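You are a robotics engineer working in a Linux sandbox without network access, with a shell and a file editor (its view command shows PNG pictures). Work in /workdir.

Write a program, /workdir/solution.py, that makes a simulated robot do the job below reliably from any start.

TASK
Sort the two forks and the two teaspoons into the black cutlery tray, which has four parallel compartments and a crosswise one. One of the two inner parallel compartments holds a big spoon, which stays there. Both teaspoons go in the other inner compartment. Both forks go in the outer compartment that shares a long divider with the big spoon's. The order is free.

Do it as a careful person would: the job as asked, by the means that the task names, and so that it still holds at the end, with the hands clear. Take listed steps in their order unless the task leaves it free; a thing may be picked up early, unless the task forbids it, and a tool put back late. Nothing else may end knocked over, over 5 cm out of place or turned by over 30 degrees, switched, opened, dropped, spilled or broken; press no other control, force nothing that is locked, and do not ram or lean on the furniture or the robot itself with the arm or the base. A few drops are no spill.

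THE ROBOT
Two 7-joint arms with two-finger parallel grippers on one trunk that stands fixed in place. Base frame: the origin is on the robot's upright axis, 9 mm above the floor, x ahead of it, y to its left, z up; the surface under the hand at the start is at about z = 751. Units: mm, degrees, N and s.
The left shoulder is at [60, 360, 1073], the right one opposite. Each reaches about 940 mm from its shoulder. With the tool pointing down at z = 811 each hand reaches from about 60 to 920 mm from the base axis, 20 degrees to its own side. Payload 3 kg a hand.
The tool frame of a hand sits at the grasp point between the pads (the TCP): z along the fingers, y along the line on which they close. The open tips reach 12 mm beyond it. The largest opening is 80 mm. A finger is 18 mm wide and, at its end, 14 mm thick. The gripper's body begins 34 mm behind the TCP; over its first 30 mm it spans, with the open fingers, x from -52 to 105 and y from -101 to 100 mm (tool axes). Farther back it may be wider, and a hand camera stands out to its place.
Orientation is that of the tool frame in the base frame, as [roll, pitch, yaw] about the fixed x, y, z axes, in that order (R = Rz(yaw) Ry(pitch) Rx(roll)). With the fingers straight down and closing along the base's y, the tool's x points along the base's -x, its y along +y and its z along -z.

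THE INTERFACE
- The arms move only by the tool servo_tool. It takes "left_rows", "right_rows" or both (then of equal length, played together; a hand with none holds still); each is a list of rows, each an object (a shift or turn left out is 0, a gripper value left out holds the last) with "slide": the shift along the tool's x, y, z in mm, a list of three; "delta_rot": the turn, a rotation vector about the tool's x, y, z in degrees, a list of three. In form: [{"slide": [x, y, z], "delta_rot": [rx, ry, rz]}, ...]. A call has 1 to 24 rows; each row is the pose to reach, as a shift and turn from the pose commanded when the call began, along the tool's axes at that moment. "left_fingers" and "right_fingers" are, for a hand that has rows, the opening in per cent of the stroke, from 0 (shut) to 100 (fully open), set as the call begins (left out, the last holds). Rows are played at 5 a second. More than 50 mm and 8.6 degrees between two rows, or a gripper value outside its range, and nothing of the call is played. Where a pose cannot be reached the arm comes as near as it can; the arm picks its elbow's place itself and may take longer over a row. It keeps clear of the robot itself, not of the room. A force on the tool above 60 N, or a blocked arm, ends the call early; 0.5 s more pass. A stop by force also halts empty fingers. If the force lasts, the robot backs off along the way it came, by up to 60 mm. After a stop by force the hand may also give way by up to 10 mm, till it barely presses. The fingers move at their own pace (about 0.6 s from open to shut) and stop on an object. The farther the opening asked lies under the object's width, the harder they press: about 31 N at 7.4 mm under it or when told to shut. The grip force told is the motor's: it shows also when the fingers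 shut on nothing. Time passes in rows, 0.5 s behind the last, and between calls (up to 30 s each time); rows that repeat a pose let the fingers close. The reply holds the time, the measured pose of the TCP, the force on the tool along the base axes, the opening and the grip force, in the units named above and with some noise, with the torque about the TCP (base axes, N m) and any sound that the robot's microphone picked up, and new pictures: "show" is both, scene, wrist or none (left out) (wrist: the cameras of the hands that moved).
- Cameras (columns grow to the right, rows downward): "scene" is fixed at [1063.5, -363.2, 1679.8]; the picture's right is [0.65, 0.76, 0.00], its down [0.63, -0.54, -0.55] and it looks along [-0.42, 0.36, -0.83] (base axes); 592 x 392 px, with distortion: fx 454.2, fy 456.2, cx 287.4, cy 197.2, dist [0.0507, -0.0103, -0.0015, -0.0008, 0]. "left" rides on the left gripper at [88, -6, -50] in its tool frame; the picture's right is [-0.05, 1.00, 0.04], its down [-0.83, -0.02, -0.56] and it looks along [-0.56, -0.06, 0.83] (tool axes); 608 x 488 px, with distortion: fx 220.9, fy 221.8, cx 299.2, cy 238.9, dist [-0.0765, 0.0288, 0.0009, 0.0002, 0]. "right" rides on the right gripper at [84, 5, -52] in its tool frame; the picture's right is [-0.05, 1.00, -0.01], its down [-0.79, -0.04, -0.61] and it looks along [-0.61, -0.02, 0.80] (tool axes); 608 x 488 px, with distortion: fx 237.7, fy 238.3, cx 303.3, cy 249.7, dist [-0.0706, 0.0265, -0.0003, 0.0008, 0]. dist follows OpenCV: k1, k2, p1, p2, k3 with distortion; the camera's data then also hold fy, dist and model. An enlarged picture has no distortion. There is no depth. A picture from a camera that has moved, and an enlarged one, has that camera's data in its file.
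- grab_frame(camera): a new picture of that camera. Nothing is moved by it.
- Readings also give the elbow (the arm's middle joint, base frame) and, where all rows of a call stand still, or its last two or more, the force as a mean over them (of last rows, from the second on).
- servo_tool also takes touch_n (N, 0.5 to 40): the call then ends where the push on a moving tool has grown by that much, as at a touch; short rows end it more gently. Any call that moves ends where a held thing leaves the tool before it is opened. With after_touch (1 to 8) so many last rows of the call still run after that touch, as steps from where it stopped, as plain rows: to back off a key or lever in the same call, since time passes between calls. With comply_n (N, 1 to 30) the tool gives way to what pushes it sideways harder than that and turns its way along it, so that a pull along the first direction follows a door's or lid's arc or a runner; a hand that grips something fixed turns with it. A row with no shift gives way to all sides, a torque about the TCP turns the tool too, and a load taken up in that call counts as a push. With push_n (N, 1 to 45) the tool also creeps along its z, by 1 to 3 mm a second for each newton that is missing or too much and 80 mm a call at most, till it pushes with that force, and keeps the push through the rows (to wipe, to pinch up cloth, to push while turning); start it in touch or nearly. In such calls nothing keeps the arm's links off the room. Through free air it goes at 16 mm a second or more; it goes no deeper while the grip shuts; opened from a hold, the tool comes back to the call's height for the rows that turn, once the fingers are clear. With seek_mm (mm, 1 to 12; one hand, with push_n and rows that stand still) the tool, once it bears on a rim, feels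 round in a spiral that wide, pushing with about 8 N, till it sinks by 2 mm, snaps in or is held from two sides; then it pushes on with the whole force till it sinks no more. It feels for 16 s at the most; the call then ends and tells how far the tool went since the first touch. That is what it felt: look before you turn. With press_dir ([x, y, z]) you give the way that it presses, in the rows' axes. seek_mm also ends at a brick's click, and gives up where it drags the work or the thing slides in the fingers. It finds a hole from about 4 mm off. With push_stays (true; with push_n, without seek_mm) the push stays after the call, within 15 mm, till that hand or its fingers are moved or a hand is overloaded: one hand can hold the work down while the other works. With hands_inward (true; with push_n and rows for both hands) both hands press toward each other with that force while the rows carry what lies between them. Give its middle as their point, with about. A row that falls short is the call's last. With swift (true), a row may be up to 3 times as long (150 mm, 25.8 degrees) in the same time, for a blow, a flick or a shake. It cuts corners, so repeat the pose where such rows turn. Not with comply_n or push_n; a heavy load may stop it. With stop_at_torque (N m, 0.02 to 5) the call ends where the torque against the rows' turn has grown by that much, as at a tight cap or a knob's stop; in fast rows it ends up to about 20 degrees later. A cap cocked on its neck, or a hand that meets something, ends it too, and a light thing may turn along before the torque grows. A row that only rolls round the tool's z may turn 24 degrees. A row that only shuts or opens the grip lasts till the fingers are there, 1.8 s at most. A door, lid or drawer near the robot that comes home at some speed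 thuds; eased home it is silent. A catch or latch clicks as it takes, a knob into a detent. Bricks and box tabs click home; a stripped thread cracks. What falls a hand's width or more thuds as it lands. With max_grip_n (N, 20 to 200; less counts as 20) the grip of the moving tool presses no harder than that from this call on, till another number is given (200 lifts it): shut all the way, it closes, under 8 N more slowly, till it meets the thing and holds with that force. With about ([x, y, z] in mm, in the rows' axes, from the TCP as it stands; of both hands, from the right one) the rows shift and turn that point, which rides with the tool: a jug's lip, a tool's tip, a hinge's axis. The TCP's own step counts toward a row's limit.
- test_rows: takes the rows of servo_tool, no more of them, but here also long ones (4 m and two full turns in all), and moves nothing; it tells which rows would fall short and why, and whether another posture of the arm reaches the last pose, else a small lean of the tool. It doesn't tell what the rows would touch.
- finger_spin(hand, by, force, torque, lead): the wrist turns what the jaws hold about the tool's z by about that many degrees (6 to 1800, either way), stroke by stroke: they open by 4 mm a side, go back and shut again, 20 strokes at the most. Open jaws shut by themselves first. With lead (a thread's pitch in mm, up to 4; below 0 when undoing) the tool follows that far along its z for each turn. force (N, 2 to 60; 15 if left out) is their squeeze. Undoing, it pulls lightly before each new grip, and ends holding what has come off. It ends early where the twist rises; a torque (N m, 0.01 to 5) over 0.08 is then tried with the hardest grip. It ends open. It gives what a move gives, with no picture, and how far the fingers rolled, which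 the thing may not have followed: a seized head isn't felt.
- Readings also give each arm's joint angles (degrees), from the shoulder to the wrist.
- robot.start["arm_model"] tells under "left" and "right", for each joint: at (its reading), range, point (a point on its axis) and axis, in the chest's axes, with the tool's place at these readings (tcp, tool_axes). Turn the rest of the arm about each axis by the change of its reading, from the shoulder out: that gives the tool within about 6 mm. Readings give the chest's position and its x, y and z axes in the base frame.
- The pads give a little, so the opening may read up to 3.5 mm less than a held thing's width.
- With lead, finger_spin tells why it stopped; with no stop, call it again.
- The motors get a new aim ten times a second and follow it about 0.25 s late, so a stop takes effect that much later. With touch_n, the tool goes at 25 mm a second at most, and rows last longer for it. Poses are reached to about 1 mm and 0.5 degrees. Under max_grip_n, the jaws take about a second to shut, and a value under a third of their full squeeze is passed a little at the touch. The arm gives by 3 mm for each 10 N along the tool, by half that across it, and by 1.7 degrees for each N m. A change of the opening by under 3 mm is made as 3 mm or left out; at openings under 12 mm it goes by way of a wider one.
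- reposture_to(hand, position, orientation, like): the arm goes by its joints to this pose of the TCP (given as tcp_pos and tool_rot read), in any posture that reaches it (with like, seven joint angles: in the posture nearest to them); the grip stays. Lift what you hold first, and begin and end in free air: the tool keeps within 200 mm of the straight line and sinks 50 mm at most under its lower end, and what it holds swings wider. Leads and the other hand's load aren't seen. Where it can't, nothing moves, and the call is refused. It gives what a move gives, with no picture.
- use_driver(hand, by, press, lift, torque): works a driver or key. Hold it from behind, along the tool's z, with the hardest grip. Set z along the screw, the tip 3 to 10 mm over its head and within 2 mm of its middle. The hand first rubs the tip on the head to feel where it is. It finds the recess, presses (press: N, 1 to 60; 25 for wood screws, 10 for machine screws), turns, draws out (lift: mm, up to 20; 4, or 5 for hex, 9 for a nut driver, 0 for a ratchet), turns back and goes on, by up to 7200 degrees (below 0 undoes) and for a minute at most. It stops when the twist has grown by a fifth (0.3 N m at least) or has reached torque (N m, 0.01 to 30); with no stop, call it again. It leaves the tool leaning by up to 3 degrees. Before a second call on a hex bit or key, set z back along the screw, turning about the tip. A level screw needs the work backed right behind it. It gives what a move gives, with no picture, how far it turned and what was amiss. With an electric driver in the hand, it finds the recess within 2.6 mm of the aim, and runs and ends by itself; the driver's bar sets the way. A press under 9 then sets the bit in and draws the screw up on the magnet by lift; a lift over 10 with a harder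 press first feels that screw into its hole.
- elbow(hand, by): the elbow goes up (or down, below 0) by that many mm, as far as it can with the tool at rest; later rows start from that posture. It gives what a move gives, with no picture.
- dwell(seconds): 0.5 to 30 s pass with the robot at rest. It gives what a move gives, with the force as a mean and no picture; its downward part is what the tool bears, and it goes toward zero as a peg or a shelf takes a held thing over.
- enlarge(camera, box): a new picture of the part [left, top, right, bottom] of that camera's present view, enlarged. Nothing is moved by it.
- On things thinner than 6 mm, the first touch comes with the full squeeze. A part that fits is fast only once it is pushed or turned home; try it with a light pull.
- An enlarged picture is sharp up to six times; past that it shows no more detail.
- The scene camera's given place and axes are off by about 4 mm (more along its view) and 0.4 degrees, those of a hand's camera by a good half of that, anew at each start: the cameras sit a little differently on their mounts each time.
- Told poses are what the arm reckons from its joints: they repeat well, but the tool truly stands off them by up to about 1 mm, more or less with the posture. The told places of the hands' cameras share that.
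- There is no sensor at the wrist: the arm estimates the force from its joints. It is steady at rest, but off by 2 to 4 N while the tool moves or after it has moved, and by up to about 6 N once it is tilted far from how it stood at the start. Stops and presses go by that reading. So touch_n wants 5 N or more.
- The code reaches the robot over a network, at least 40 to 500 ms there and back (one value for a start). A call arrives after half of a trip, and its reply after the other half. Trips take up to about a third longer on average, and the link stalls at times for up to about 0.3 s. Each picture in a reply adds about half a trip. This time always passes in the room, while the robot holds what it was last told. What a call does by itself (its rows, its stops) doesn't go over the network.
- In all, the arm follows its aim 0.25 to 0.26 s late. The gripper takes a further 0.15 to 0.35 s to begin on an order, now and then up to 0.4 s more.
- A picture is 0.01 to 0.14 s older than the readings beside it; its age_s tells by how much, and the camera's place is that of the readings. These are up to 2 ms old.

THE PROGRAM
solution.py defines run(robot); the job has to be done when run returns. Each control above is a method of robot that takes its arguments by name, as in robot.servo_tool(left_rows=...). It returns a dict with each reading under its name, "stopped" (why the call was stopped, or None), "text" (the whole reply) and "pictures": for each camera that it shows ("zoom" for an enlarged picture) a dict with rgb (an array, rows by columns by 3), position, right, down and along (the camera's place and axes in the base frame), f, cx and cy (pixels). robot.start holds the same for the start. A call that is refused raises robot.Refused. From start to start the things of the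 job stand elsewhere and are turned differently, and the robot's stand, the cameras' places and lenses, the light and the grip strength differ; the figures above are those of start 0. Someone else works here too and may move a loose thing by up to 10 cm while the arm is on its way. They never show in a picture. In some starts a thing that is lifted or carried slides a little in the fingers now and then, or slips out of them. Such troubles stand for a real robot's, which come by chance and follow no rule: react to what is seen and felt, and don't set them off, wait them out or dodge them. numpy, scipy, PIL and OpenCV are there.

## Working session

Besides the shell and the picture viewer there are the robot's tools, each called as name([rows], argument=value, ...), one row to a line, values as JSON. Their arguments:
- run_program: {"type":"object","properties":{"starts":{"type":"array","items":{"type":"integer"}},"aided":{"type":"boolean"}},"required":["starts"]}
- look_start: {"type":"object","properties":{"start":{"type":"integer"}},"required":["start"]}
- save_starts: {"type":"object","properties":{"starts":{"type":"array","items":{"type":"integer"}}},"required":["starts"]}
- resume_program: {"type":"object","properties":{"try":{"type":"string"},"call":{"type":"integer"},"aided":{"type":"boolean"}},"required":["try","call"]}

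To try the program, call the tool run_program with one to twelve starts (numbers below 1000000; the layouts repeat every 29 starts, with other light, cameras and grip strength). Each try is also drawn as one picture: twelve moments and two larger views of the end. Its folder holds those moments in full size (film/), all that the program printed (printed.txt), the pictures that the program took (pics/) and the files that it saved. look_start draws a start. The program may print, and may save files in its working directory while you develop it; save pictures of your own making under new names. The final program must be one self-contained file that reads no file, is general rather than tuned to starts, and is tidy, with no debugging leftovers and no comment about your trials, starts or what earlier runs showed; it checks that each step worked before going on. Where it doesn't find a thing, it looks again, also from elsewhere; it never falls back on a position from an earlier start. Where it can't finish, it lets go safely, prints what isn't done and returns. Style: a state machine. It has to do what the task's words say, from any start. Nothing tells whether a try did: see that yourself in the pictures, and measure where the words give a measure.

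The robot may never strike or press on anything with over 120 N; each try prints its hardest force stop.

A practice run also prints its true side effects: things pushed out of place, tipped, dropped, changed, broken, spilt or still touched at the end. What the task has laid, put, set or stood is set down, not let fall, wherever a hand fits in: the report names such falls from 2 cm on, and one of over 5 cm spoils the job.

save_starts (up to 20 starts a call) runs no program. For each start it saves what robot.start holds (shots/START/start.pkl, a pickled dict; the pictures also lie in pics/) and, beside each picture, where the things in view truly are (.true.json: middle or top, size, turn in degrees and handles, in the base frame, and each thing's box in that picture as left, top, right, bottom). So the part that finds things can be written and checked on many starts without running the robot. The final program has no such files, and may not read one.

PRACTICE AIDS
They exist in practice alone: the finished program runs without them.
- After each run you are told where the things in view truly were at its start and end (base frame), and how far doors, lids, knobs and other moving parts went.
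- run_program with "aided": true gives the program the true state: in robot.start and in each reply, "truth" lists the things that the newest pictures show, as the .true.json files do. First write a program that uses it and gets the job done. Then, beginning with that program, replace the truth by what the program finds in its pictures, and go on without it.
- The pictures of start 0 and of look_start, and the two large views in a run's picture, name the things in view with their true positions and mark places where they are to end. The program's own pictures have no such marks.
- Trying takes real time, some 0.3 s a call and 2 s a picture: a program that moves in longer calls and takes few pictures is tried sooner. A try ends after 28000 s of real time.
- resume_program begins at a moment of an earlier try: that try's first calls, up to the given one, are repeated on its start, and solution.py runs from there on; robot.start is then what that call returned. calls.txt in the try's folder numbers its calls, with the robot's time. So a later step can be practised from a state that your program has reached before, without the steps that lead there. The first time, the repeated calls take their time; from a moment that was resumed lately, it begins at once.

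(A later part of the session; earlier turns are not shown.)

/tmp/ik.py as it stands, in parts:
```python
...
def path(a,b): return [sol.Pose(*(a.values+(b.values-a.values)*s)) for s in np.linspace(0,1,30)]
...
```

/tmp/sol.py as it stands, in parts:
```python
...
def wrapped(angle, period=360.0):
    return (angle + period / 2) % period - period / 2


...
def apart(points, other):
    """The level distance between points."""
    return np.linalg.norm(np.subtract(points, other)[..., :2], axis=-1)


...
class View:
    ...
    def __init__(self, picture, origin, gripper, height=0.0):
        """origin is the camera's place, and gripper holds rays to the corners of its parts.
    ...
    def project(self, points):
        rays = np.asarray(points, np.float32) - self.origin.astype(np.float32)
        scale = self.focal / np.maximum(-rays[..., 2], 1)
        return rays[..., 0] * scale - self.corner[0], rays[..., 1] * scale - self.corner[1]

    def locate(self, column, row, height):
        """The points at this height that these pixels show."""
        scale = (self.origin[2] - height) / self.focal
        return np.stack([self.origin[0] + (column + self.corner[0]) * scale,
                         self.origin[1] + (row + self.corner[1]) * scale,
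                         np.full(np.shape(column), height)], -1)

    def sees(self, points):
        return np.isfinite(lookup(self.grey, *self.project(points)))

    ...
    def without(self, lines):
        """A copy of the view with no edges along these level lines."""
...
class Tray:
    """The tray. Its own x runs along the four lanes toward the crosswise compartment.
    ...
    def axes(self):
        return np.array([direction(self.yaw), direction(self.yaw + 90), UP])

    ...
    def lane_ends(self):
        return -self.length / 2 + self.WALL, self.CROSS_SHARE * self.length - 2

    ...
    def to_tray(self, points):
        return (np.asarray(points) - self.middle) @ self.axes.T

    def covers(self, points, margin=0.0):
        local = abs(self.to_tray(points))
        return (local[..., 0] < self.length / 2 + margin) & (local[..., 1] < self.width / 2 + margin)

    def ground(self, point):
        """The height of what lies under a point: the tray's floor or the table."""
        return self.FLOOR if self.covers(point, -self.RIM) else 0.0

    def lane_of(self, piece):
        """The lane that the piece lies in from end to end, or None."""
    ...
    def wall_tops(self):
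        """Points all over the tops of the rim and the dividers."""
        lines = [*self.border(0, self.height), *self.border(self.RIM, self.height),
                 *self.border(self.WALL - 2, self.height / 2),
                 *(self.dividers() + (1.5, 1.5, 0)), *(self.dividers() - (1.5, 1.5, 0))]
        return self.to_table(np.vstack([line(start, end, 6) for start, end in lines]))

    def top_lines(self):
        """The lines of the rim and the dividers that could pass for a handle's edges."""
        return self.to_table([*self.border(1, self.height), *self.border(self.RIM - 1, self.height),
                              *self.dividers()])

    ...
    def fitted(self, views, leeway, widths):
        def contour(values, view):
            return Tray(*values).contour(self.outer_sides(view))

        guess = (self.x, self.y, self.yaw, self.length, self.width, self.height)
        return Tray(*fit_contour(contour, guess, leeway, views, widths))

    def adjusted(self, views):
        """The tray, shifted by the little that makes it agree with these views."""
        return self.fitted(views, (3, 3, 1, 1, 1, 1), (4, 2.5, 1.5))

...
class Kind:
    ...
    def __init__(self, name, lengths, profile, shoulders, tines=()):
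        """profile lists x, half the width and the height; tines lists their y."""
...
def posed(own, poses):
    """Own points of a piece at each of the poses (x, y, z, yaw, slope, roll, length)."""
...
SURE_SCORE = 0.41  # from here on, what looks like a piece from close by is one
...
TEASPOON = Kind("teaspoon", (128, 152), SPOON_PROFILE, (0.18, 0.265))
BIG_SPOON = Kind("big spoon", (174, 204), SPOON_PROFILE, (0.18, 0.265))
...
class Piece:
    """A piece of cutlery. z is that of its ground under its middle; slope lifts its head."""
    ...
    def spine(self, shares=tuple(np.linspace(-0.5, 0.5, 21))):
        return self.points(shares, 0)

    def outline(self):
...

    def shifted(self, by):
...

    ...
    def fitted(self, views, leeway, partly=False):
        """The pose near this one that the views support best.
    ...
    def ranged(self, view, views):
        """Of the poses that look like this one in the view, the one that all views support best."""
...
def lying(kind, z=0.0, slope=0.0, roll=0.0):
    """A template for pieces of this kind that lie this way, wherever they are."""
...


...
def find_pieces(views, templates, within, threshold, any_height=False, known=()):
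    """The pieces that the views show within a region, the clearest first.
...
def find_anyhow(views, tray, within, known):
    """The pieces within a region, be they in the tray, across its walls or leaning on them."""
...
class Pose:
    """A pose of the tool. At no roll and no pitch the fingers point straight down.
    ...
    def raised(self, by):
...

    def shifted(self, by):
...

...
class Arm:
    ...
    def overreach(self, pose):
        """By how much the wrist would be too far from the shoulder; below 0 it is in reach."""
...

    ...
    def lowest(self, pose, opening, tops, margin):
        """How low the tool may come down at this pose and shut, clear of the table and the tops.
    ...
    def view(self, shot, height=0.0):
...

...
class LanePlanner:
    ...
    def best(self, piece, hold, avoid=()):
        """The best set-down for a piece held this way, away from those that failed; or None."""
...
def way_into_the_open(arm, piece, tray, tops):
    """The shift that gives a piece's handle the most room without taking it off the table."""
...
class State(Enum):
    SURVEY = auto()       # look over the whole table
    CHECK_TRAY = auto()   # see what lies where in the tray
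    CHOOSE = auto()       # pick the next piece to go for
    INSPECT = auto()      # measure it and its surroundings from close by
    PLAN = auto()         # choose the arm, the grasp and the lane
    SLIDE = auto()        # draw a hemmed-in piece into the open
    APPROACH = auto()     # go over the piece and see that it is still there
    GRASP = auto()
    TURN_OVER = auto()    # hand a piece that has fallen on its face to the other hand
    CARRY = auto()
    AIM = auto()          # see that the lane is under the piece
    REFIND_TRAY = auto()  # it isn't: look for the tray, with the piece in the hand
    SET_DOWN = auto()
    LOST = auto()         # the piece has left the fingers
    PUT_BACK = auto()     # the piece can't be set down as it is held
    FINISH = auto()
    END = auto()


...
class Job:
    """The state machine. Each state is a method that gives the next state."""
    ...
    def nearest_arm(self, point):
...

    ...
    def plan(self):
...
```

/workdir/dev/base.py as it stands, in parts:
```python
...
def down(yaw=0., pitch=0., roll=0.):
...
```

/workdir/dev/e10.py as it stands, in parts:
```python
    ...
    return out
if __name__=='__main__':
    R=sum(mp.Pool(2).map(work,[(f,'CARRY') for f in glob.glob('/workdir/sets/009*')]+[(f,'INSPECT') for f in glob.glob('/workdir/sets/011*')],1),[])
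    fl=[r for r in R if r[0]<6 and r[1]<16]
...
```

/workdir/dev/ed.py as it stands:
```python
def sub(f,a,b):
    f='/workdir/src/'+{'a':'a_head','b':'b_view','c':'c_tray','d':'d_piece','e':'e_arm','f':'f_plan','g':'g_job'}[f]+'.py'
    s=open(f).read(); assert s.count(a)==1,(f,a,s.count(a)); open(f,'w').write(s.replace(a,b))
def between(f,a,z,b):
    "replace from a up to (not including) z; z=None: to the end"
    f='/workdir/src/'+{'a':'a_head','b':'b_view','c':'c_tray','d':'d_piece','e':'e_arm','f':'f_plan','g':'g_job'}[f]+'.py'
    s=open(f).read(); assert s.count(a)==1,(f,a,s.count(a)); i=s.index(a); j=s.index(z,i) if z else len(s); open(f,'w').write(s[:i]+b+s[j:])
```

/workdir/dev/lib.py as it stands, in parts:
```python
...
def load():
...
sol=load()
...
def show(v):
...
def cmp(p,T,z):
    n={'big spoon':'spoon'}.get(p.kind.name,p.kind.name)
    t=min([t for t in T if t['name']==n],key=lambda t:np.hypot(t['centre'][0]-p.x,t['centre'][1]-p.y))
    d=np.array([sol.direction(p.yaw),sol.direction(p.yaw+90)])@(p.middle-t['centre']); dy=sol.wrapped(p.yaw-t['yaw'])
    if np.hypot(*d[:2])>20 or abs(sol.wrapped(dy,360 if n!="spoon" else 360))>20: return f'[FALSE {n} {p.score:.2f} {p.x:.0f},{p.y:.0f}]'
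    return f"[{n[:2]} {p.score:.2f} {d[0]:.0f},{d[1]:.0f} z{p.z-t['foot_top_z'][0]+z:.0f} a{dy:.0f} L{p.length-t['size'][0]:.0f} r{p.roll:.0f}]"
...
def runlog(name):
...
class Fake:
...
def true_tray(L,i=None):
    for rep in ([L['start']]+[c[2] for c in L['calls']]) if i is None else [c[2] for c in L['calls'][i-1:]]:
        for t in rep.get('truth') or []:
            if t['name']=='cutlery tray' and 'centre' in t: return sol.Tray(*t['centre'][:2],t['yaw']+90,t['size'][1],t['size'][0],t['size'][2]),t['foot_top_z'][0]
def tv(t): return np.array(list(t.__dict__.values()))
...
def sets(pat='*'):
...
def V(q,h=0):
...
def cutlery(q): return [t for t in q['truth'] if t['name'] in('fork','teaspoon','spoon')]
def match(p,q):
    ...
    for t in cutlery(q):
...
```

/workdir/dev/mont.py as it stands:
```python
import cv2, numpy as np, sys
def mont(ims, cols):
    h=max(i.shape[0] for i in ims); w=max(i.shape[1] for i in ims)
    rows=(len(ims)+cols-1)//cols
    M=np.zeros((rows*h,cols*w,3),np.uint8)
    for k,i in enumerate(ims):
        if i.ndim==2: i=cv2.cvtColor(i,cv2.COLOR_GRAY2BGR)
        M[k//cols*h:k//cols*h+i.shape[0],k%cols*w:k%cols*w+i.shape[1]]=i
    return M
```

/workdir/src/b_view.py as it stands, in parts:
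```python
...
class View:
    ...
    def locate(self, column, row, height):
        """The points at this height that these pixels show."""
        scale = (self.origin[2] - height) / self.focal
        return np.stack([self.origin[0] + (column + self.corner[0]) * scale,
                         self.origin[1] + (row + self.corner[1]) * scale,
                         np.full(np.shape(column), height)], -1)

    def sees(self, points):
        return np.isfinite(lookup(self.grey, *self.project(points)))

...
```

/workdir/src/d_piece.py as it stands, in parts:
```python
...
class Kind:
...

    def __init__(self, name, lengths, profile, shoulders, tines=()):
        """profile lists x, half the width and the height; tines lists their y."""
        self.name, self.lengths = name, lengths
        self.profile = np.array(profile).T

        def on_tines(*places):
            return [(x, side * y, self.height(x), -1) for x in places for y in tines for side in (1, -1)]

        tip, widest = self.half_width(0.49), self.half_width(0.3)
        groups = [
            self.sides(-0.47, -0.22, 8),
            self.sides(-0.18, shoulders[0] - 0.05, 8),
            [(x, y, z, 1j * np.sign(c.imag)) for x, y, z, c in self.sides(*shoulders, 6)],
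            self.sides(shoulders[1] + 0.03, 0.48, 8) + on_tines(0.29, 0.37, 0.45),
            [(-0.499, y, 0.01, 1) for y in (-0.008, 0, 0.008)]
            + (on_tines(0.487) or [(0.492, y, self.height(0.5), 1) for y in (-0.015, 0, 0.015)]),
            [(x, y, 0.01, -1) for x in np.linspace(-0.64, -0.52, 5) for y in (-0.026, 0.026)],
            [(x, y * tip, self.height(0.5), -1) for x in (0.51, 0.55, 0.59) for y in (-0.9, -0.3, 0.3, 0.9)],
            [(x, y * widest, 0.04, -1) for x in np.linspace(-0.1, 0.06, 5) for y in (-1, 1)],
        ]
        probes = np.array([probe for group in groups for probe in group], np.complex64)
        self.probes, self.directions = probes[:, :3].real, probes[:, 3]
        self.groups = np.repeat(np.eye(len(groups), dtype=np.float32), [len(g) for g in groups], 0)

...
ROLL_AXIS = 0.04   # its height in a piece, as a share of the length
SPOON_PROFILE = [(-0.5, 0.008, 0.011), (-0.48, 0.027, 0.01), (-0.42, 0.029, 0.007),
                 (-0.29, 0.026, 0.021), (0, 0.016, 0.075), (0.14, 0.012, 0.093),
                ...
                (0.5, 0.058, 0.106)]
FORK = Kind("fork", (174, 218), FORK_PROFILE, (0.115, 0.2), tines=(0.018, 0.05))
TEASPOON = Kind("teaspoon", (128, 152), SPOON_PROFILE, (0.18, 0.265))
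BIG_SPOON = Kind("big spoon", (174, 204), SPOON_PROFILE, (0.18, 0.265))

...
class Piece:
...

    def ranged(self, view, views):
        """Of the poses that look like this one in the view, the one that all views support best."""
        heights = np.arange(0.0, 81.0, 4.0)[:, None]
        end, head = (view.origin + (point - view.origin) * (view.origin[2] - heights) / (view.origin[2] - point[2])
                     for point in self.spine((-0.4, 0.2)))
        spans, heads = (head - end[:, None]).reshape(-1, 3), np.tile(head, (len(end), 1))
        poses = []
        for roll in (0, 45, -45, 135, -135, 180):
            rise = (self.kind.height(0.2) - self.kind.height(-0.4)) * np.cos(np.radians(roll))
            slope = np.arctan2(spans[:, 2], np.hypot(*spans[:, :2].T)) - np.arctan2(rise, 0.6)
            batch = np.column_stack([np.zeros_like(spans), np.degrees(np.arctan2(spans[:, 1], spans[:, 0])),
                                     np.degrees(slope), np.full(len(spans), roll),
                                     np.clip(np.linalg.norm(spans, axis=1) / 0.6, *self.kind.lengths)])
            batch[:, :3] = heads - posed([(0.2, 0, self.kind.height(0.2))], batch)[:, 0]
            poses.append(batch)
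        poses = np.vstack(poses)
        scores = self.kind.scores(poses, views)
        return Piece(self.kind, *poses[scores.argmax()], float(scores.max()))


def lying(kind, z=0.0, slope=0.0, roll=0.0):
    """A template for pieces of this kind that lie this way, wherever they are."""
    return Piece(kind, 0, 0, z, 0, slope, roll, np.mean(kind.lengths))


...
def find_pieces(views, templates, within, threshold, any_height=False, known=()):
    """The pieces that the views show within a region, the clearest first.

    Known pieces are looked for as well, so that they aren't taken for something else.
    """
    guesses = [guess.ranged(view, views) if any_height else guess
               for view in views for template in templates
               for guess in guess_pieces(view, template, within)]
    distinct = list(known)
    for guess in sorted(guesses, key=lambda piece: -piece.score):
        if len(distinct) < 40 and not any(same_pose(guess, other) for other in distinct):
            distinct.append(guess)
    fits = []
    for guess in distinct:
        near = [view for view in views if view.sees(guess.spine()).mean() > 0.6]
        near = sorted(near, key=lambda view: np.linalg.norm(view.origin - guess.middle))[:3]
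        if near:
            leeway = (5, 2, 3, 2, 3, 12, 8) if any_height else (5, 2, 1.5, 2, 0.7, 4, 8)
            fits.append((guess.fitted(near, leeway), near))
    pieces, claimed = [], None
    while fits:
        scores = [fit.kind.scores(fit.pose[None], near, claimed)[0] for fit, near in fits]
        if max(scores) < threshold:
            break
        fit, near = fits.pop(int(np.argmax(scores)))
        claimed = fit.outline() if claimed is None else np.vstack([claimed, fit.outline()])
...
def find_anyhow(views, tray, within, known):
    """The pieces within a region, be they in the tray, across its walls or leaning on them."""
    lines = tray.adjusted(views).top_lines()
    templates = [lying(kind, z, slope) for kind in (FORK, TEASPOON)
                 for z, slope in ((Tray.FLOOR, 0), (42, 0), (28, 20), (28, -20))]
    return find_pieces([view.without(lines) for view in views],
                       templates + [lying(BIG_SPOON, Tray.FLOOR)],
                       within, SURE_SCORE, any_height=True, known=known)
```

```bash
cd /workdir && grep "TRUE teas" runs/011_start41/trace.txt | tail -3; cd dev; cat > e11.py <<'EOF'
"in-tray perception benchmark: python e11.py STATE [glob]"
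from lib import *
import multiprocessing as mp
cv2.setNumThreads(1)
STATE=sys.argv[1]
def truetray(q,T):
    t=[t for t in q['truth'] if t['name']=='cutlery tray' and 'centre' in t]
    return sol.replace(T,x=t[0]['centre'][0],y=t[0]['centre'][1]) if t else T
def work(f):
    S_=pickle.load(open(f,'rb')); T0=sol.Tray(*S_['tray']); out=[]; done=set()
    for pr in S_['pairs']:
        if (pr[0]['state']=='CHECK_TRAY')!=(STATE=='T'): continue
        T=truetray(pr[0],T0); C=[t for t in cutlery(pr[0]) if T.covers(t['centre'],20)]
        odd=[t for t in C if t['name']!='spoon' and (t['tilt']>8 or t['centre'][2]-S_['z']>25 or abs(sol.wrapped(t['yaw']-T.yaw,180))>6)]
        if not odd: continue
        Z=[V(pr[1]),V(pr[3])]
        if STATE=='T': within=lambda p:T.covers(p,20)
        else:
            o=np.mean([v.origin for v in Z],0); h=-pr[0]['pose'][1][:,0]*(1,1,0); ctr=o+0.12*280*h/np.linalg.norm(h)
            within=lambda p:sol.apart(p,ctr)<60
            if not any(within(t['centre']) for t in odd): continue
        key=(pr[0]['hand'],*[tuple(np.round(np.array(t['centre'])/8)) for t in odd if within(np.array(t['centre']))])
        if key in done: continue
        done.add(key)
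        known=[sol.Piece(sol.BIG_SPOON,*t['centre'][:2],4,t['yaw'],0,0,190) for t in C if t['name']=='spoon']
        t0=time.process_time(); ps=sol.find_anyhow(Z,T,within,known); t0=time.process_time()-t0
        got=[]
        for p in ps:
            m=match(p,dict(truth=[t for t in pr[0]['truth'] if not any(t is g for g in got)]))
            if m: got.append(m[0])
            out.append(dict(run=S_['name'],i=pr[0]['i'],kind=p.kind.name,pose=p.pose,score=p.score,t=m and m[0],err=m and m[1],z=S_['z'],time=t0))
        for t in C:
            if within(np.array(t['centre'])) and not any(t is g for g in got):
                hidden=any(u is not t and u['name']==t['name'] and sol.apart(u['centre'],t['centre'])<25 for u in C)
                out.append(dict(run=S_['name'],i=pr[0]['i'],kind=t['name'],pose=None,t=t,z=S_['z'],hidden=hidden))
    return out
def report(R,verbose):
    ok=[r for r in R if r['pose'] is not None and r['t']]; fa=[r for r in R if r['pose'] is not None and not r['t']]; mi=[r for r in R if r['pose'] is None and not r['hidden']]
    wf=[r for r in ok if (abs(sol.wrapped(r['pose'][5]))>55)!=(r['t']['tilt']>90)]
    n=[r for r in ok if r['kind']!='big spoon']; E=abs(np.array([r['err'] for r in n]))
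    print('found',len(n),'false',len(fa),'missed',len(mi),'wrong face',len(wf),'err90',np.percentile(E,90,0),'time',round(np.mean([r['time'] for r in ok]),1))
    T=lambda r:f"{r['t']['name'][:3]} z{r['t']['centre'][2]-r['z']:.0f} t{r['t']['tilt']}"
    N=lambda r:f"{r['run'][1:3]}_{r['run'][9:]}#{r['i']}"
    P=lambda r:f"{r['kind'][:3]} z{r['pose'][2]:.0f} s{r['pose'][4]:.0f} r{r['pose'][5]:.0f} q{r['score']:.2f}"
    if verbose:
        print('FALSE','; '.join(N(r)+' '+P(r) for r in fa)); print('MISS','; '.join(N(r)+' '+T(r) for r in mi)); print('FACE','; '.join(N(r)+' '+T(r)+' '+P(r) for r in wf))
if __name__=='__main__':
    R=sum(mp.Pool(2).map(work,sorted(glob.glob('/workdir/sets/009*')+glob.glob('/workdir/sets/01[123]*')),1),[])
    pickle.dump(R,open(f'/tmp/e11{STATE}.pkl','wb')); report(R,len(sys.argv)>2)
EOF
export OMP_NUM_THREADS=1 OPENBLAS_NUM_THREADS=1; time python e11.py T v; time python e11.py I v
```

```text
   TRUE teas [644, -71, 863] a -93.0 tilt 171
   TRUE teas [644, -67, 767] a -93.0 tilt 18
   TRUE teas [638, -91, 777] a -108.0 tilt 165
found 186 false 2 missed 35 wrong face 18 err90 [3.35 2.23 2.5  7.21] time 9.4
FALSE 13_30#156 tea z33 s-7 r204 q0.43; 13_30#196 tea z32 s-9 r204 q0.46
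MISS 09_11#80 for z12 t0; 09_11#130 for z12 t0; 09_11#130 tea z8 t176; 09_11#161 for z12 t0; 09_11#161 tea z8 t176; 09_5#48 for z52 t3; 09_5#139 for z41 t18; 09_5#139 for z52 t2; 09_9#51 for z20 t83; 09_9#82 for z20 t85; 09_9#114 for z20 t85; 09_9#144 for z13 t98; 09_9#144 for z20 t85; 09_9#144 spo z13 t14; 11_41#436 tea z11 t18; 12_0#135 for z16 t0; 12_0#201 for z20 t18; 12_0#201 spo z15 t17; 12_0#248 for z20 t18; 12_0#248 spo z15 t17; 12_0#286 for z20 t18; 12_0#286 spo z15 t17; 13_30#156 spo z14 t12; 13_30#196 tea z13 t13; 13_30#196 tea z42 t35; 13_30#196 spo z14 t14; 13_30#269 tea z13 t13; 13_34#57 for z50 t2; 13_35#204 tea z11 t13; 13_35#228 tea z11 t13; 13_35#253 tea z11 t13; 13_36#107 for z54 t6; 13_40#182 for z51 t2; 13_46#180 tea z44 t35; 13_46#205 tea z12 t16
FACE 09_3#98 for z48 t12 for z32 s9 r203 q0.62; 09_3#145 for z48 t12 for z34 s4 r190 q0.60; 09_3#145 for z38 t24 for z32 s-11 r166 q0.48; 09_3#207 for z48 t12 for z33 s9 r202 q0.62; 09_7#164 tea z34 t28 tea z24 s-25 r-147 q0.53; 09_8#81 tea z11 t18 tea z3 s-2 r195 q0.42; 11_12#124 tea z11 t18 tea z-4 s11 r170 q0.50; 11_33#160 tea z12 t13 tea z11 s13 r173 q0.63; 11_41#194 tea z11 t0 tea z-2 s3 r172 q0.54; 12_0#286 for z16 t0 for z14 s3 r182 q0.46; 13_30#221 tea z12 t13 tea z-3 s2 r173 q0.53; 13_35#165 tea z11 t0 tea z-7 s7 r150 q0.53; 13_35#228 tea z11 t13 tea z3 s-2 r131 q0.48; 13_35#253 tea z11 t13 tea z9 s-4 r129 q0.50; 13_36#154 for z15 t0 for z3 s-7 r-131 q0.46; 13_36#228 for z15 t0 for z3 s-8 r-133 q0.44; 13_39#244 tea z12 t18 tea z12 s10 r187 q0.61; 13_39#284 for z6 t175 for z-2 s-3 r7 q0.41
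Still running in the background as job /tmp/bash_jobs.1000/51e8034d7f82 (pid 5380).
real	8m4.215s
user	15m41.905s
sys	0m1.893s
```

```bash
tail -4 /tmp/bash_jobs.1000/51e8034d7f82/stdout; cd /workdir/dev; cat > v1.py <<'EOF'
"crops around pieces: v1.py run#i:kind ..."
from lib import *
rows=[]
for a in sys.argv[1:]:
    r,rest=a.split('#'); i,k=rest.split(':'); S_=next(sets('0'+r.replace('_','_start'))); pr=[p for p in S_['pairs'] if p[0]['i']==int(i)][0]; T=sol.Tray(*S_['tray'])
    t=max([t for t in cutlery(pr[0]) if t['name'].startswith(k) and T.covers(t['centre'],20)],key=lambda t:t['tilt']); col=[]
    for q in(pr[1],pr[3]):
        v=V(q); c,r_=v.project(np.array(t['centre'])-[0,0,S_['z']]); im=cv2.getRectSubPix(show(v),(200,200),(float(c),float(r_)))
        col.append(cv2.resize((255*(im/255.)**0.6).astype(np.uint8),(280,280),interpolation=cv2.INTER_CUBIC))
    rows.append(np.vstack(col))
cv2.imwrite('/workdir/view/a.png',np.hstack(rows))
EOF
python v1.py 13_30#196:tea 13_35#228:tea 13_39#244:tea 13_46#180:tea 11_33#160:tea
```

```text
found 74 false 0 missed 13 wrong face 6 err90 [4.78 1.73 1.56 6.58] time 3.9
FALSE 
MISS 09_3#169 spo z13 t0; 09_4#115 spo z13 t0; 09_8#75 for z19 t21; 09_9#45 for z20 t83; 09_9#76 for z20 t85; 09_9#107 for z20 t85; 09_9#138 for z13 t98; 09_9#138 for z20 t85; 13_30#162 tea z13 t12; 13_30#162 spo z14 t12; 13_35#191 tea z11 t5; 13_35#191 tea z284 t16; 13_46#213 tea z12 t16
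FACE 09_11#124 tea z8 t176 tea z-14 s-6 r16 q0.46; 09_4#161 tea z13 t176 tea z4 s-13 r7 q0.62; 09_9#76 for z15 t168 for z9 s-0 r-15 q0.50; 13_30#227 tea z12 t13 tea z-6 s7 r199 q0.52; 13_39#209 tea z12 t13 tea z7 s8 r163 q0.51; 13_39#461 for z6 t175 for z10 s1 r-4 q0.42
```

View /workdir/view/a.png

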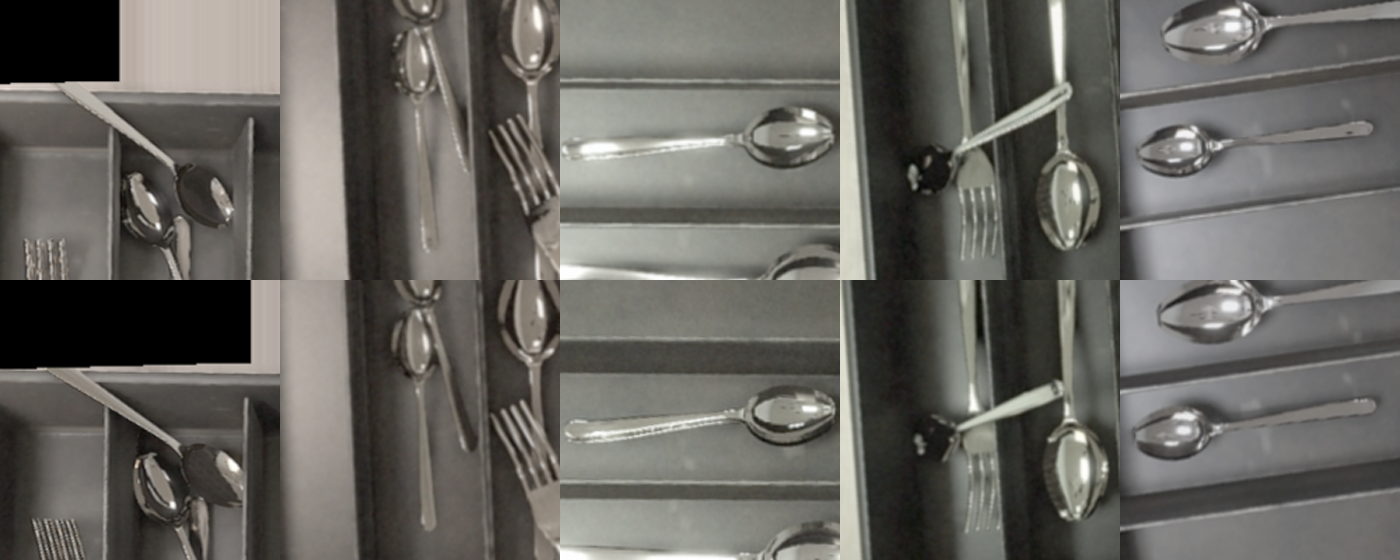

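```bash
cd /workdir && cat > /tmp/ed5.py <<'EOF'
import sys; sys.path.insert(0,'/workdir/dev')
from ed import *
between('b','        scale = (self.origin[2] - height) / self.focal','    def sees(','''        scale = (self.origin[2] - height) / self.focal
        x = self.origin[0] + (column + self.corner[0]) * scale
        y = self.origin[1] + (row + self.corner[1]) * scale
        return np.stack(np.broadcast_arrays(x, y, height), -1)

''')
between('d','    def ranged(','def lying(','''    def ranged(self, view, views, rolls, heights=(np.arange(0.0, 93.0, 4.0),) * 2):
        """Of the poses that look like this one in the view, the one that all views support best.

        These rolls are tried, and these heights of the two landmarks.
        """
        end, head = (view.locate(*view.project(point), height)
                     for point, height in zip(self.spine(LANDMARKS), heights))
        spans, heads = (head - end[:, None]).reshape(-1, 3), np.tile(head, (len(end), 1))
        run, rise = np.diff([LANDMARKS, self.kind.height(LANDMARKS)])[:, 0]
        own_head = [(LANDMARKS[1], 0, self.kind.height(LANDMARKS[1]))]
        poses = np.zeros((len(rolls), len(spans), 7))
        for batch, roll in zip(poses, np.radians(rolls)):
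            yaw = np.arctan2(spans[:, 1], spans[:, 0]) + np.arctan2(rise * np.sin(roll), run)
            slope = np.arctan2(spans[:, 2], apart(spans, 0)) - np.arctan2(rise * np.cos(roll), run)
            batch[:, 3:6] = np.degrees(np.stack(np.broadcast_arrays(yaw, slope, roll), -1))
            batch[:, 6] = np.clip(np.linalg.norm(spans, axis=1) / run, *self.kind.lengths)
            batch[:, :3] = heads - posed(own_head, batch)[:, 0]
        poses = poses.reshape(-1, 7)
        scores = self.kind.scores(poses, views)
        return Piece(self.kind, *poses[scores.argmax()], float(scores.max()))

    def readings(self, views, ground):
        options = []
        for roll, slope in ((0, 0), (180, self.kind.prone_slope)):
            rolls = roll + np.array([0, 15, -15, 35, -35])
            options.append(self.ranged(views[0], views, rolls).fitted(views, FREE_LEEWAY))
            rest = replace(self, slope=slope, roll=roll)
            heights = rest.spine(LANDMARKS)[:, 2:] - rest.spine()[:, 2].min() + ground + 1
            options.append(self.ranged(views[0], views, rolls[:3], heights).fitted(views, (4, 1.5, 0.4, 1.5, 0.3, 6, 6)))
        return options


''')
sub('d','def __init__(self, name, lengths, profile, shoulders, tines=()):','def __init__(self, name, lengths, profile, shoulders, prone_slope, tines=()):')
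sub('d','''        """profile lists x, half the width and the height; tines lists their y."""
        self.name, self.lengths = name, lengths''','''        """profile lists x, half the width and the height; tines lists their y.

        prone_slope is the slope of a piece that rests face down.
        """
        self.name, self.lengths, self.prone_slope = name, lengths, prone_slope''')
sub('d','(0.115, 0.2), tines','(0.115, 0.2), 5.5, tines')
sub('d','(128, 152), SPOON_PROFILE, (0.18, 0.265))','(128, 152), SPOON_PROFILE, (0.18, 0.265), -3.5)')
sub('d','(174, 204), SPOON_PROFILE, (0.18, 0.265))','(174, 204), SPOON_PROFILE, (0.18, 0.265), -3.5)')
sub('d','SPOON_PROFILE = [','''LANDMARKS = (-0.4, 0.2)  # a place near the handle's end and one on the head
FREE_LEEWAY = (5, 2, 3, 2, 3, 12, 8)
SPOON_PROFILE = [''')
sub('d','guess.ranged(view, views) if','guess.ranged(view, views, (0, 40, -40, 180)) if')
sub('d','leeway = (5, 2, 3, 2, 3, 12, 8) if','leeway = FREE_LEEWAY if')
sub('d','''    return find_pieces([view.without(lines) for view in views],
                       templates + [lying(BIG_SPOON, Tray.FLOOR)],
''','''    templates += [lying(TEASPOON, 35, 35), lying(TEASPOON, 35, -35), lying(BIG_SPOON, Tray.FLOOR)]
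    return find_pieces([view.without(lines) for view in views], templates,
''')
s=open('/workdir/dev/e11.py').read()
s=s.replace("        got=[]\n","        got=[]; lines=T.adjusted(Z).top_lines(); W=[v.without(lines) for v in Z]\n").replace("time=t0))","time=t0,ground=T.ground(p.middle),opts=[(o.pose,o.score) for o in [p.fitted(W,(0,)*7)]+p.readings(W,T.ground(p.middle))]))")
open('/workdir/dev/e11.py','w').write(s)
EOF
python /tmp/ed5.py; cd dev; export OMP_NUM_THREADS=1 OPENBLAS_NUM_THREADS=1; (python e11.py I v; python e11.py T v) > /tmp/e11.out 2>&1
```

```text
Still running in the background as job /tmp/bash_jobs.1000/e4af233b7658 (pid 5446).
```

```bash
cd /workdir/dev; grep "^found\|^FALSE" /tmp/e11.out; cat > /tmp/an.py <<'EOF'
import sys; sys.path.insert(0,'/workdir/dev')
from lib import *
K={k.name:k for k in(sol.FORK,sol.TEASPOON,sol.BIG_SPOON)}
R=[dict(r,st=s) for s in 'IT' for r in pickle.load(open(f'/tmp/e11{s}.pkl','rb')) if r['pose'] is not None and r['t']]
def merit(r,k,rest,down,pen):
    pose,q=r['opts'][k]; p=sol.Piece(K[r['kind']],*pose)
    return q+rest*(k in(2,4))-down*(abs(sol.wrapped(p.roll))>90)-pen*max(r['ground']-2-p.spine()[:,2].min(),0)
def wrong(*a):
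    out=[]
    for r in R:
        k=max(range(5),key=lambda k:merit(r,k,*a)); r['k']=k
        if (abs(sol.wrapped(r['opts'][k][0][5]))>55)!=(r['t']['tilt']>90): out.append(r)
    return out
for rest in(0,.04,.08,.12):
    print(rest,[(lambda w:(sum(r['t']['tilt']<90 for r in w),sum(r['t']['tilt']>90 for r in w)))(wrong(rest,d,p)) for d in(0,.04,.08) for p in(0,.015)])
print(len(R),sum(r['t']['tilt']>90 for r in R))
for r in wrong(.08,.03,.015): print(r['st'],r['run'][1:3],r['run'][9:],r['i'],r['kind'][:3],round(r['t']['centre'][2]-r['z']),r['t']['tilt'],' '.join(f"[{p[2]:.0f} {p[4]:.0f} {p[5]:.0f} {q:.2f}]" for p,q in r['opts']))
# pieces truly at rest on the floor vs stacked: how often is 'resting' chosen
h={'fork':12.5,'teaspoon':8,'big spoon':10}
for rest in(.04,.06,.08,.12):
    wrong(rest,.03,.015); up=[r for r in R if r['t']['tilt']<30]; e=lambda r:r['t']['centre'][2]-r['z']-r['ground']-h[r['kind']]
    print(rest,'on floor',np.mean([r['k']==2 for r in up if e(r)<1.5]).round(2),'raised 3-10',np.mean([r['k']==2 for r in up if 3<e(r)<10]).round(2),'high',np.mean([r['k']==2 for r in up if 10<e(r)]).round(2))
EOF
python /tmp/an.py
```

```text
found 74 false 0 missed 13 wrong face 5 err90 [4.28 1.61 1.67 5.06] time 4.2
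FALSE 
found 185 false 2 missed 36 wrong face 7 err90 [3.36 2.21 2.31 5.78] time 11.1
FALSE 13_30#156 tea z33 s-7 r204 q0.43; 13_30#221 tea z31 s-7 r204 q0.44
0 [(10, 2), (10, 0), (1, 17), (2, 9), (0, 33), (1, 19)]
0.04 [(11, 0), (9, 0), (1, 13), (3, 8), (0, 30), (1, 21)]
0.08 [(9, 0), (9, 0), (3, 15), (4, 11), (0, 29), (1, 25)]
0.12 [(12, 4), (12, 4), (3, 19), (4, 15), (0, 29), (0, 26)]
386 51
I 09 9 76 for 15 168 [9 -0 -15 0.50] [9 -0 -14 0.50] [4 0 16 0.45] [8 10 192 0.55] [1 5 163 0.37]
T 09 3 175 for 48 12 [36 -7 -13 0.49] [36 -8 -12 0.49] [3 -0 -33 0.36] [44 2 224 0.54] [0 5 204 0.33]
T 09 4 121 for 28 153 [24 15 159 0.52] [22 10 30 0.51] [3 -0 5 0.32] [25 17 149 0.53] [2 6 169 0.33]
T 09 4 205 for 28 153 [23 14 158 0.52] [16 6 34 0.49] [3 0 -5 0.43] [24 17 146 0.53] [1 5 164 0.41]
T 09 7 164 tea 34 28 [18 -27 -39 0.50] [18 -27 -39 0.50] [3 -1 -13 0.37] [32 -19 216 0.54] [8 -3 170 0.38]
T 09 9 82 for 15 168 [9 13 188 0.58] [10 4 -9 0.50] [4 0 -18 0.48] [10 13 189 0.58] [2 5 207 0.45]
T 09 9 114 for 15 168 [10 12 181 0.62] [9 2 -9 0.59] [4 0 -15 0.52] [10 12 185 0.62] [2 5 196 0.48]
T 13 30 156 tea 13 12 [4 -12 -4 0.50] [4 -12 -4 0.50] [4 0 -0 0.42] [16 -15 159 0.45] [8 -4 158 0.48]
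T 13 30 221 tea 13 13 [8 -9 -15 0.48] [5 -12 -8 0.50] [4 0 -12 0.42] [17 -13 159 0.47] [8 -3 160 0.48]
T 13 39 151 for 7 175 [1 4 184 0.59] [-2 -5 12 0.58] [3 0 26 0.56] [-0 4 182 0.59] [1 5 184 0.59]
T 13 39 203 for 7 175 [5 5 184 0.58] [4 0 26 0.57] [3 0 24 0.57] [1 6 177 0.59] [1 6 176 0.59]
T 13 39 220 for 7 175 [-1 4 180 0.58] [1 -0 36 0.56] [3 0 24 0.56] [-1 5 177 0.59] [1 6 179 0.58]
T 13 39 284 for 6 175 [-2 -3 7 0.57] [-2 -3 7 0.57] [3 -0 15 0.54] [0 6 187 0.57] [1 5 187 0.56]
0.04 on floor 0.92 raised 3-10 0.33 high 0.0
0.06 on floor 0.96 raised 3-10 0.53 high 0.02
0.08 on floor 0.98 raised 3-10 0.73 high 0.02
0.12 on floor 0.99 raised 3-10 0.8 high 0.07
```

```bash
cd /workdir/dev; sed -i '/^for rest in(0,.04,.08,.12)/,$d' /tmp/an.py; cat >> /tmp/an.py <<'EOF'
for rest in(.04,.06):
  for kind in('teaspoon','fork'):
    for st in 'IT':
        m={True:[],False:[]}
        for r in R:
            if r['kind']==kind and r['st']==st:
                f=[abs(sol.wrapped(p[5]))>90 for p,q in r['opts']]; M=[merit(r,k,rest,0,.015) for k in range(5)]
                m[r['t']['tilt']>90].append(max(x for x,y in zip(M,f) if y)-max(x for x,y in zip(M,f) if not y))
        print(rest,kind[:3],st,'up',len(m[False]),np.sort(m[False])[-5:],'down',len(m[True]),np.sort(m[True])[:8])
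EOF
python /tmp/an.py; grep MISS /tmp/e11.out | head -1
```

```text
0.04 tea I up 34 [-0.04 -0.04 -0.03 -0.02 -0.01] down 11 [0.07 0.09 0.09 0.15 0.2  0.2  0.2  0.21]
0.04 tea T up 77 [-0.    0.01  0.04  0.07  0.13] down 15 [0.06 0.07 0.09 0.11 0.11 0.11 0.12 0.14]
0.04 for I up 23 [-0.06 -0.05 -0.02 -0.02 -0.  ] down 6 [0.04 0.11 0.12 0.12 0.13 0.14]
0.04 for T up 74 [0.   0.02 0.02 0.02 0.05] down 19 [0.02 0.02 0.02 0.03 0.03 0.03 0.04 0.04]
0.06 tea I up 34 [-0.04 -0.04 -0.04 -0.03 -0.02] down 11 [0.07 0.07 0.07 0.13 0.18 0.21 0.22 0.22]
0.06 tea T up 77 [-0.   -0.    0.06  0.07  0.11] down 15 [0.05 0.07 0.09 0.09 0.09 0.11 0.12 0.14]
0.06 for I up 23 [-0.06 -0.05 -0.02 -0.01 -0.  ] down 6 [0.04 0.11 0.12 0.12 0.13 0.14]
0.06 for T up 74 [0.   0.02 0.02 0.02 0.05] down 19 [0.02 0.02 0.02 0.03 0.03 0.03 0.03 0.04]
MISS 09_3#169 spo z13 t0; 09_4#115 spo z13 t0; 09_8#75 for z19 t21; 09_9#45 for z20 t83; 09_9#76 for z20 t85; 09_9#107 for z20 t85; 09_9#138 for z13 t98; 09_9#138 for z20 t85; 13_30#162 spo z14 t12; 13_35#191 tea z11 t5; 13_35#191 tea z284 t16; 13_39#461 for z6 t175; 13_46#213 tea z12 t16
```

```bash
cd /workdir && cat > /tmp/ed6.py <<'EOF'
import sys; sys.path.insert(0,'/workdir/dev')
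from ed import *
between('d','    def readings(','def lying(','''    def settled(self, views, ground):
        """The likeliest of the poses that look like this one: on either face, raised or not.

        Lying face up and resting on the ground are preferred, and nothing sinks into the ground.
        """
        def merit(piece):
            sunk = max(ground - 2 - piece.spine()[:, 2].min(), 0)
            return piece.score - 0.025 * (abs(wrapped(piece.roll)) > 90) - 0.015 * sunk

        free, resting = [self], []
        for roll, slope in ((0, 0), (180, self.kind.prone_slope)):
            rolls = roll + np.array([0, 15, -15, 35, -35])
            free.append(self.ranged(views[0], views, rolls).fitted(views, FREE_LEEWAY))
            model = replace(self, slope=slope, roll=roll)
            heights = model.spine(LANDMARKS)[:, 2:] - model.spine()[:, 2].min() + ground + 1
            resting.append(self.ranged(views[0], views, rolls[:3], heights).fitted(views, RESTING_LEEWAY))
        free, resting = max(free, key=merit), max(resting, key=merit)
        return resting if merit(resting) > merit(free) - 0.04 else free


''')
sub('d','FREE_LEEWAY = (5, 2, 3, 2, 3, 12, 8)\n','FREE_LEEWAY = (5, 2, 3, 2, 3, 12, 8)\nRESTING_LEEWAY = (4, 1.5, 0.4, 1.5, 0.3, 6, 6)\n')
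between('d','    return find_pieces([view.without(lines)',None,'''    views = [view.without(lines) for view in views]
    pieces = find_pieces(views, templates, within, SURE_SCORE, any_height=True, known=known)
    return [piece.settled(views, tray.ground(piece.middle)) for piece in pieces]


''')
EOF
python /tmp/ed6.py; cd dev; cat > tp3.py <<'EOF'
"planner on the situations of the perception benchmark"
from lib import *
import multiprocessing as mp, collections
K={k.name:k for k in(sol.FORK,sol.TEASPOON,sol.BIG_SPOON)}
def piece(r):
    def merit(k):
        pose,q=r['opts'][k]; p=sol.Piece(K[r['kind']],*pose)
        return q+.04*(k in(2,4))-.025*(abs(sol.wrapped(p.roll))>90)-.015*max(r['ground']-2-p.spine()[:,2].min(),0)
    return sol.Piece(K[r['kind']],*r['opts'][max(range(5),key=merit)][0])
if not os.path.exists('/tmp/tp3.pkl'):
    R=[r for s in 'IT' for r in pickle.load(open(f'/tmp/e11{s}.pkl','rb')) if r['pose'] is not None and r['t']]; C=[]
    for run in sorted({r['run'] for r in R}):
        S_=next(sets(run)); L=runlog(run); st=L['start']; seen=[]; sp=[t for t in cutlery(S_['pairs'][0][0]) if t['name']=='spoon'][0]
        for r in [r for r in R if r['run']==run and r['kind']!='big spoon']:
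            if any(np.linalg.norm(np.subtract(r['t']['centre'],c))<8 for c in seen): continue
            seen.append(r['t']['centre']); q=[p for p in S_['pairs'] if p[0]['i']==r['i']][0][0]; T=T0=sol.Tray(*S_['tray'])
            for t in q['truth']:
                if t['name']=='cutlery tray' and 'centre' in t: T=sol.replace(T,x=t['centre'][0],y=t['centre'][1])
            O=[(o['kind'],piece(o).pose) for o in R if o['run']==run and o['i']==r['i'] and o is not r]
            C.append(dict(name=f"{run[1:3]}_{run[9:]}#{r['i']}",start=st,z=S_['z'],T=tv(T),p=(r['kind'],piece(r).pose),O=O,big=int(T0.to_tray(sp['centre'])[1]/T0.lane_width+2)))
    pickle.dump(C,open('/tmp/tp3.pkl','wb'))
C=pickle.load(open('/tmp/tp3.pkl','rb'))
def mkjob(c):
    J=sol.Job(Fake(c)); J.tray=T=sol.Tray(*c['T']); J.lanes={sol.TEASPOON:3-c['big'],sol.FORK:0 if c['big']==1 else 3}; J.fallen={sol.FORK,sol.TEASPOON}
    for a in J.arms: a.table_seen=a.table_felt=c['z']; a.park=lambda:None
    J.piece=sol.Piece(K[c['p'][0]],*c['p'][1]); J.arm=J.nearest_arm(J.piece.middle)
    J.tops=np.vstack([T.wall_tops(),*(sol.Piece(K[k],*p).outline() for k,p in c['O'])]); return J
def work(c):
    J=mkjob(c); p=J.piece; T=J.tray; seq=''
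    for _ in range(3):
        s=J.plan()
        if s is sol.State.SLIDE: seq+='s'; J.piece=J.slide_plan.piece if hasattr(J.slide_plan,'piece') else J.piece.shifted(J.slide_plan[1]); continue
        seq+='X' if s is sol.State.CHOOSE else 'L' if J.grasp_plan.cost>100 else 'g'; break
    l=T.to_tray(p.middle); lane=T.lane_of(p)
    return seq,f"{c['name']} {p.kind.name[:3]} x{l[0]:.0f}/{T.lane_ends[1]:.0f} y{l[1]:.0f}/{T.lane_width:.0f} H{T.height:.0f} a{sol.wrapped(p.yaw-T.yaw):.0f} z{p.z:.0f} s{p.slope:.0f} r{p.roll:.0f} {'home' if lane==J.lanes[p.kind] else lane}"
if __name__=='__main__':
    R=mp.Pool(2).map(work,C,1); print(collections.Counter(s for s,_ in R))
    for k,(s,d) in enumerate(R):
        if s[-1]!='g': print(k,s,d)
EOF
export OMP_NUM_THREADS=1 OPENBLAS_NUM_THREADS=1; time python tp3.py
```

```text
Counter({'g': 78, 'X': 11, 'sg': 8, 'sX': 2, 'L': 2})
1 X 09_11#124 tea x30/99 y-153/66 H48 a5 z4 s-4 r165 None
5 sX 09_3#169 tea x-35/98 y91/68 H47 a1 z4 s0 r14 3
7 X 09_4#161 tea x-38/111 y123/71 H51 a5 z4 s0 r17 3
13 X 09_7#108 for x4/111 y93/67 H49 a-7 z3 s0 r2 home
16 X 09_8#43 for x-24/97 y51/71 H47 a-170 z10 s-1 r20 2
19 X 09_9#76 for x-36/95 y19/71 H51 a6 z8 s10 r192 2
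33 X 11_41#183 tea x135/97 y-31/70 H51 a-96 z4 s7 r154 None
46 L 12_1#63 for x-36/108 y106/71 H53 a177 z2 s5 r180 home
48 L 12_1#195 for x-26/108 y106/71 H53 a178 z2 s5 r181 home
70 X 13_35#261 tea x13/105 y-23/73 H52 a-13 z-3 s-3 r-23 home
80 X 13_39#47 for x-17/102 y101/66 H54 a-7 z2 s5 r180 home
83 X 13_39#226 tea x-36/102 y-30/66 H54 a-2 z4 s-0 r3 home
92 sX 13_42#184 for x-43/97 y116/72 H51 a180 z3 s-0 r3 home
93 X 13_42#184 for x-44/97 y89/72 H51 a-177 z3 s-0 r0 home
98 X 13_46#213 for x-33/96 y89/70 H53 a3 z3 s0 r12 home
real	3m1.366s
user	5m44.099s
sys	0m3.100s
```

```bash
cd /workdir/dev; cat > /tmp/d.py <<'EOF'
import sys; sys.path.insert(0,'/workdir/dev')
from tp3 import *
for k in (1,5,7,13,16,19,33,70,83,92,93,98):
    J=mkjob(C[k]); p=J.piece; T=J.tray; sh=sol.way_into_the_open(J.arm,p,T,J.tops)
    o=[]
    for share in(0,-.15,.33,.45,-.35):
        pt=p.spine(share)[0]; P=sol.Pose(*(pt+sol.TIP*sol.UP),T.yaw+90); o.append(f'{pt[2]:.0f}:{P.z-J.arm.lowest(P,0,J.tops,1.5):.0f}')
    print(k,C[k]['name'],(T.axes@sh)[:2].round(),'reach',[round(a.overreach(sol.Pose(*p.middle,0).raised(20))) for a in J.arms],o,[(n[:3],T.to_tray(q[:3])[:2].round().tolist()) for n,q in C[k]['O'] if sol.apart(q,p.middle)<60])
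EOF
python /tmp/d.py
```

```text
1 09_11#124 [ 4. 57.] reach [-94, -40] ['5:2', '10:7', '2:-13', '1:-48', '17:14'] []Traceback (most recent call last):
  File "/tmp/d.py", line 8, in <module>
    print(k,C[k]['name'],(T.axes@sh)[:2].round(),'reach',[round(a.overreach(sol.Pose(*p.middle,0).raised(20))) for a in J.arms],o,[(n[:3],T.to_tray(q[:3])[:2].round().tolist()) for n,q in C[k]['O'] if sol.apart(q,p.middle)<60])
                                                                                                                                                                                                         ~~~~~~~~~^^^^^^^^^^^^
  File "/tmp/sol.py", line 51, in apart
    return np.linalg.norm(np.subtract(points, other)[..., :2], axis=-1)
                          ~~~~~~~~~~~^^^^^^^^^^^^^^^
ValueError: operands could not be broadcast together with shapes (7,) (3,) 
```

```bash
cd /workdir/dev; sed -i 's/sol.apart(q,p.middle)/sol.apart(q[:3],p.middle)/' /tmp/d.py; python /tmp/d.py; grep -h -B3 -A2 " SLIDE" ../runs/013_start{39,40}/trace.txt | grep "PLAN\|STOP\|TRUE\|INSPECT" | cut -c1-100
```

```text
1 09_11#124 [ 4. 57.] reach [-94, -40] ['5:2', '10:7', '2:-13', '1:-48', '17:14'] []
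5 09_3#169 [-15.  -3.] reach [-46, 9] ['14:7', '10:3', '14:15', '14:15', '6:4'] [('tea', [5.0, 112.0])]
7 09_4#161 [0. 0.] reach [-59, 28] ['14:17', '11:13', '14:8', '14:7', '6:-0'] [('tea', [2.0, 105.0])]
13 09_7#108 [ -6. -60.] reach [-118, -269] ['12:-2', '9:-5', '5:4', '16:12', '6:-4'] [('for', [-9.0, 107.0])]
16 09_8#43 [33. 53.] reach [-8, -37] ['19:20', '16:-1', '10:-1', '21:15', '13:-31'] [('big', [-30.0, 33.0])]
19 09_9#76 [ 3. -1.] reach [-31, -47] ['14:11', '12:6', '32:13', '24:7', '9:-39'] [('big', [-30.0, 38.0])]
33 11_41#183 [-2. -2.] reach [-199, 38] ['5:-1', '6:-1', '11:-3', '13:-6', '6:-17'] []
70 13_35#261 [-17.  58.] reach [-107, -36] ['7:-6', '4:-8', '5:1', '4:-3', '1:-14'] [('tea', [-32.0, -39.0])]
83 13_39#226 [ 1. -3.] reach [-128, -110] ['15:12', '11:8', '14:9', '14:9', '6:-3'] []
92 13_42#184 [-12.  -0.] reach [78, 39] ['13:16', '9:12', '4:-2', '16:10', '6:3'] [('for', [-44.0, 89.0])]
93 13_42#184 [-77. -46.] reach [55, 14] ['13:10', '9:7', '4:-2', '16:2', '6:3'] [('for', [-43.0, 116.0]), ('big', [-32.0, 34.0])]
98 13_46#213 [ 5. -4.] reach [-150, -110] ['14:-9', '10:-11', '5:-11', '18:-9', '6:-13'] [('big', [-30.0, 34.0]), ('for', [-29.0, 102.0])]
207 INSPECT r tea(615,-104,5 a3 s3 r-24 L138 q0.56) (6s)
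213 PLAN r [661 -94 31 85 0 -12] by [-6. 20.  0.] (8s)
   # 216 STOP touch [[660.7, -93.3, 783.1]]
   TRUE teas [608, -88, 771] a 3.0 tilt 13
46 INSPECT r tea(645,-22,6 a14 s0 r-1 L138 q0.63) (7s)
52 PLAN r [645 -21 29 90 0 0] by [-9. 12.  0.] (10s)
   # 55 STOP touch [[645.0, -21.0, 782.7]]
   TRUE teas [636, -11, 764] a 15.0 tilt 13
109 INSPECT r tea(616,-3,5 a0 s0 r15 L141 q0.59) (7s)
115 PLAN r [616 -5 28 93 0 0] by [ -4. -11.   0.] (13s)
   # 118 STOP touch [[616.6, -3.5, 782.7]]
   TRUE teas [613, -14, 764] a 0.0 tilt 18
```

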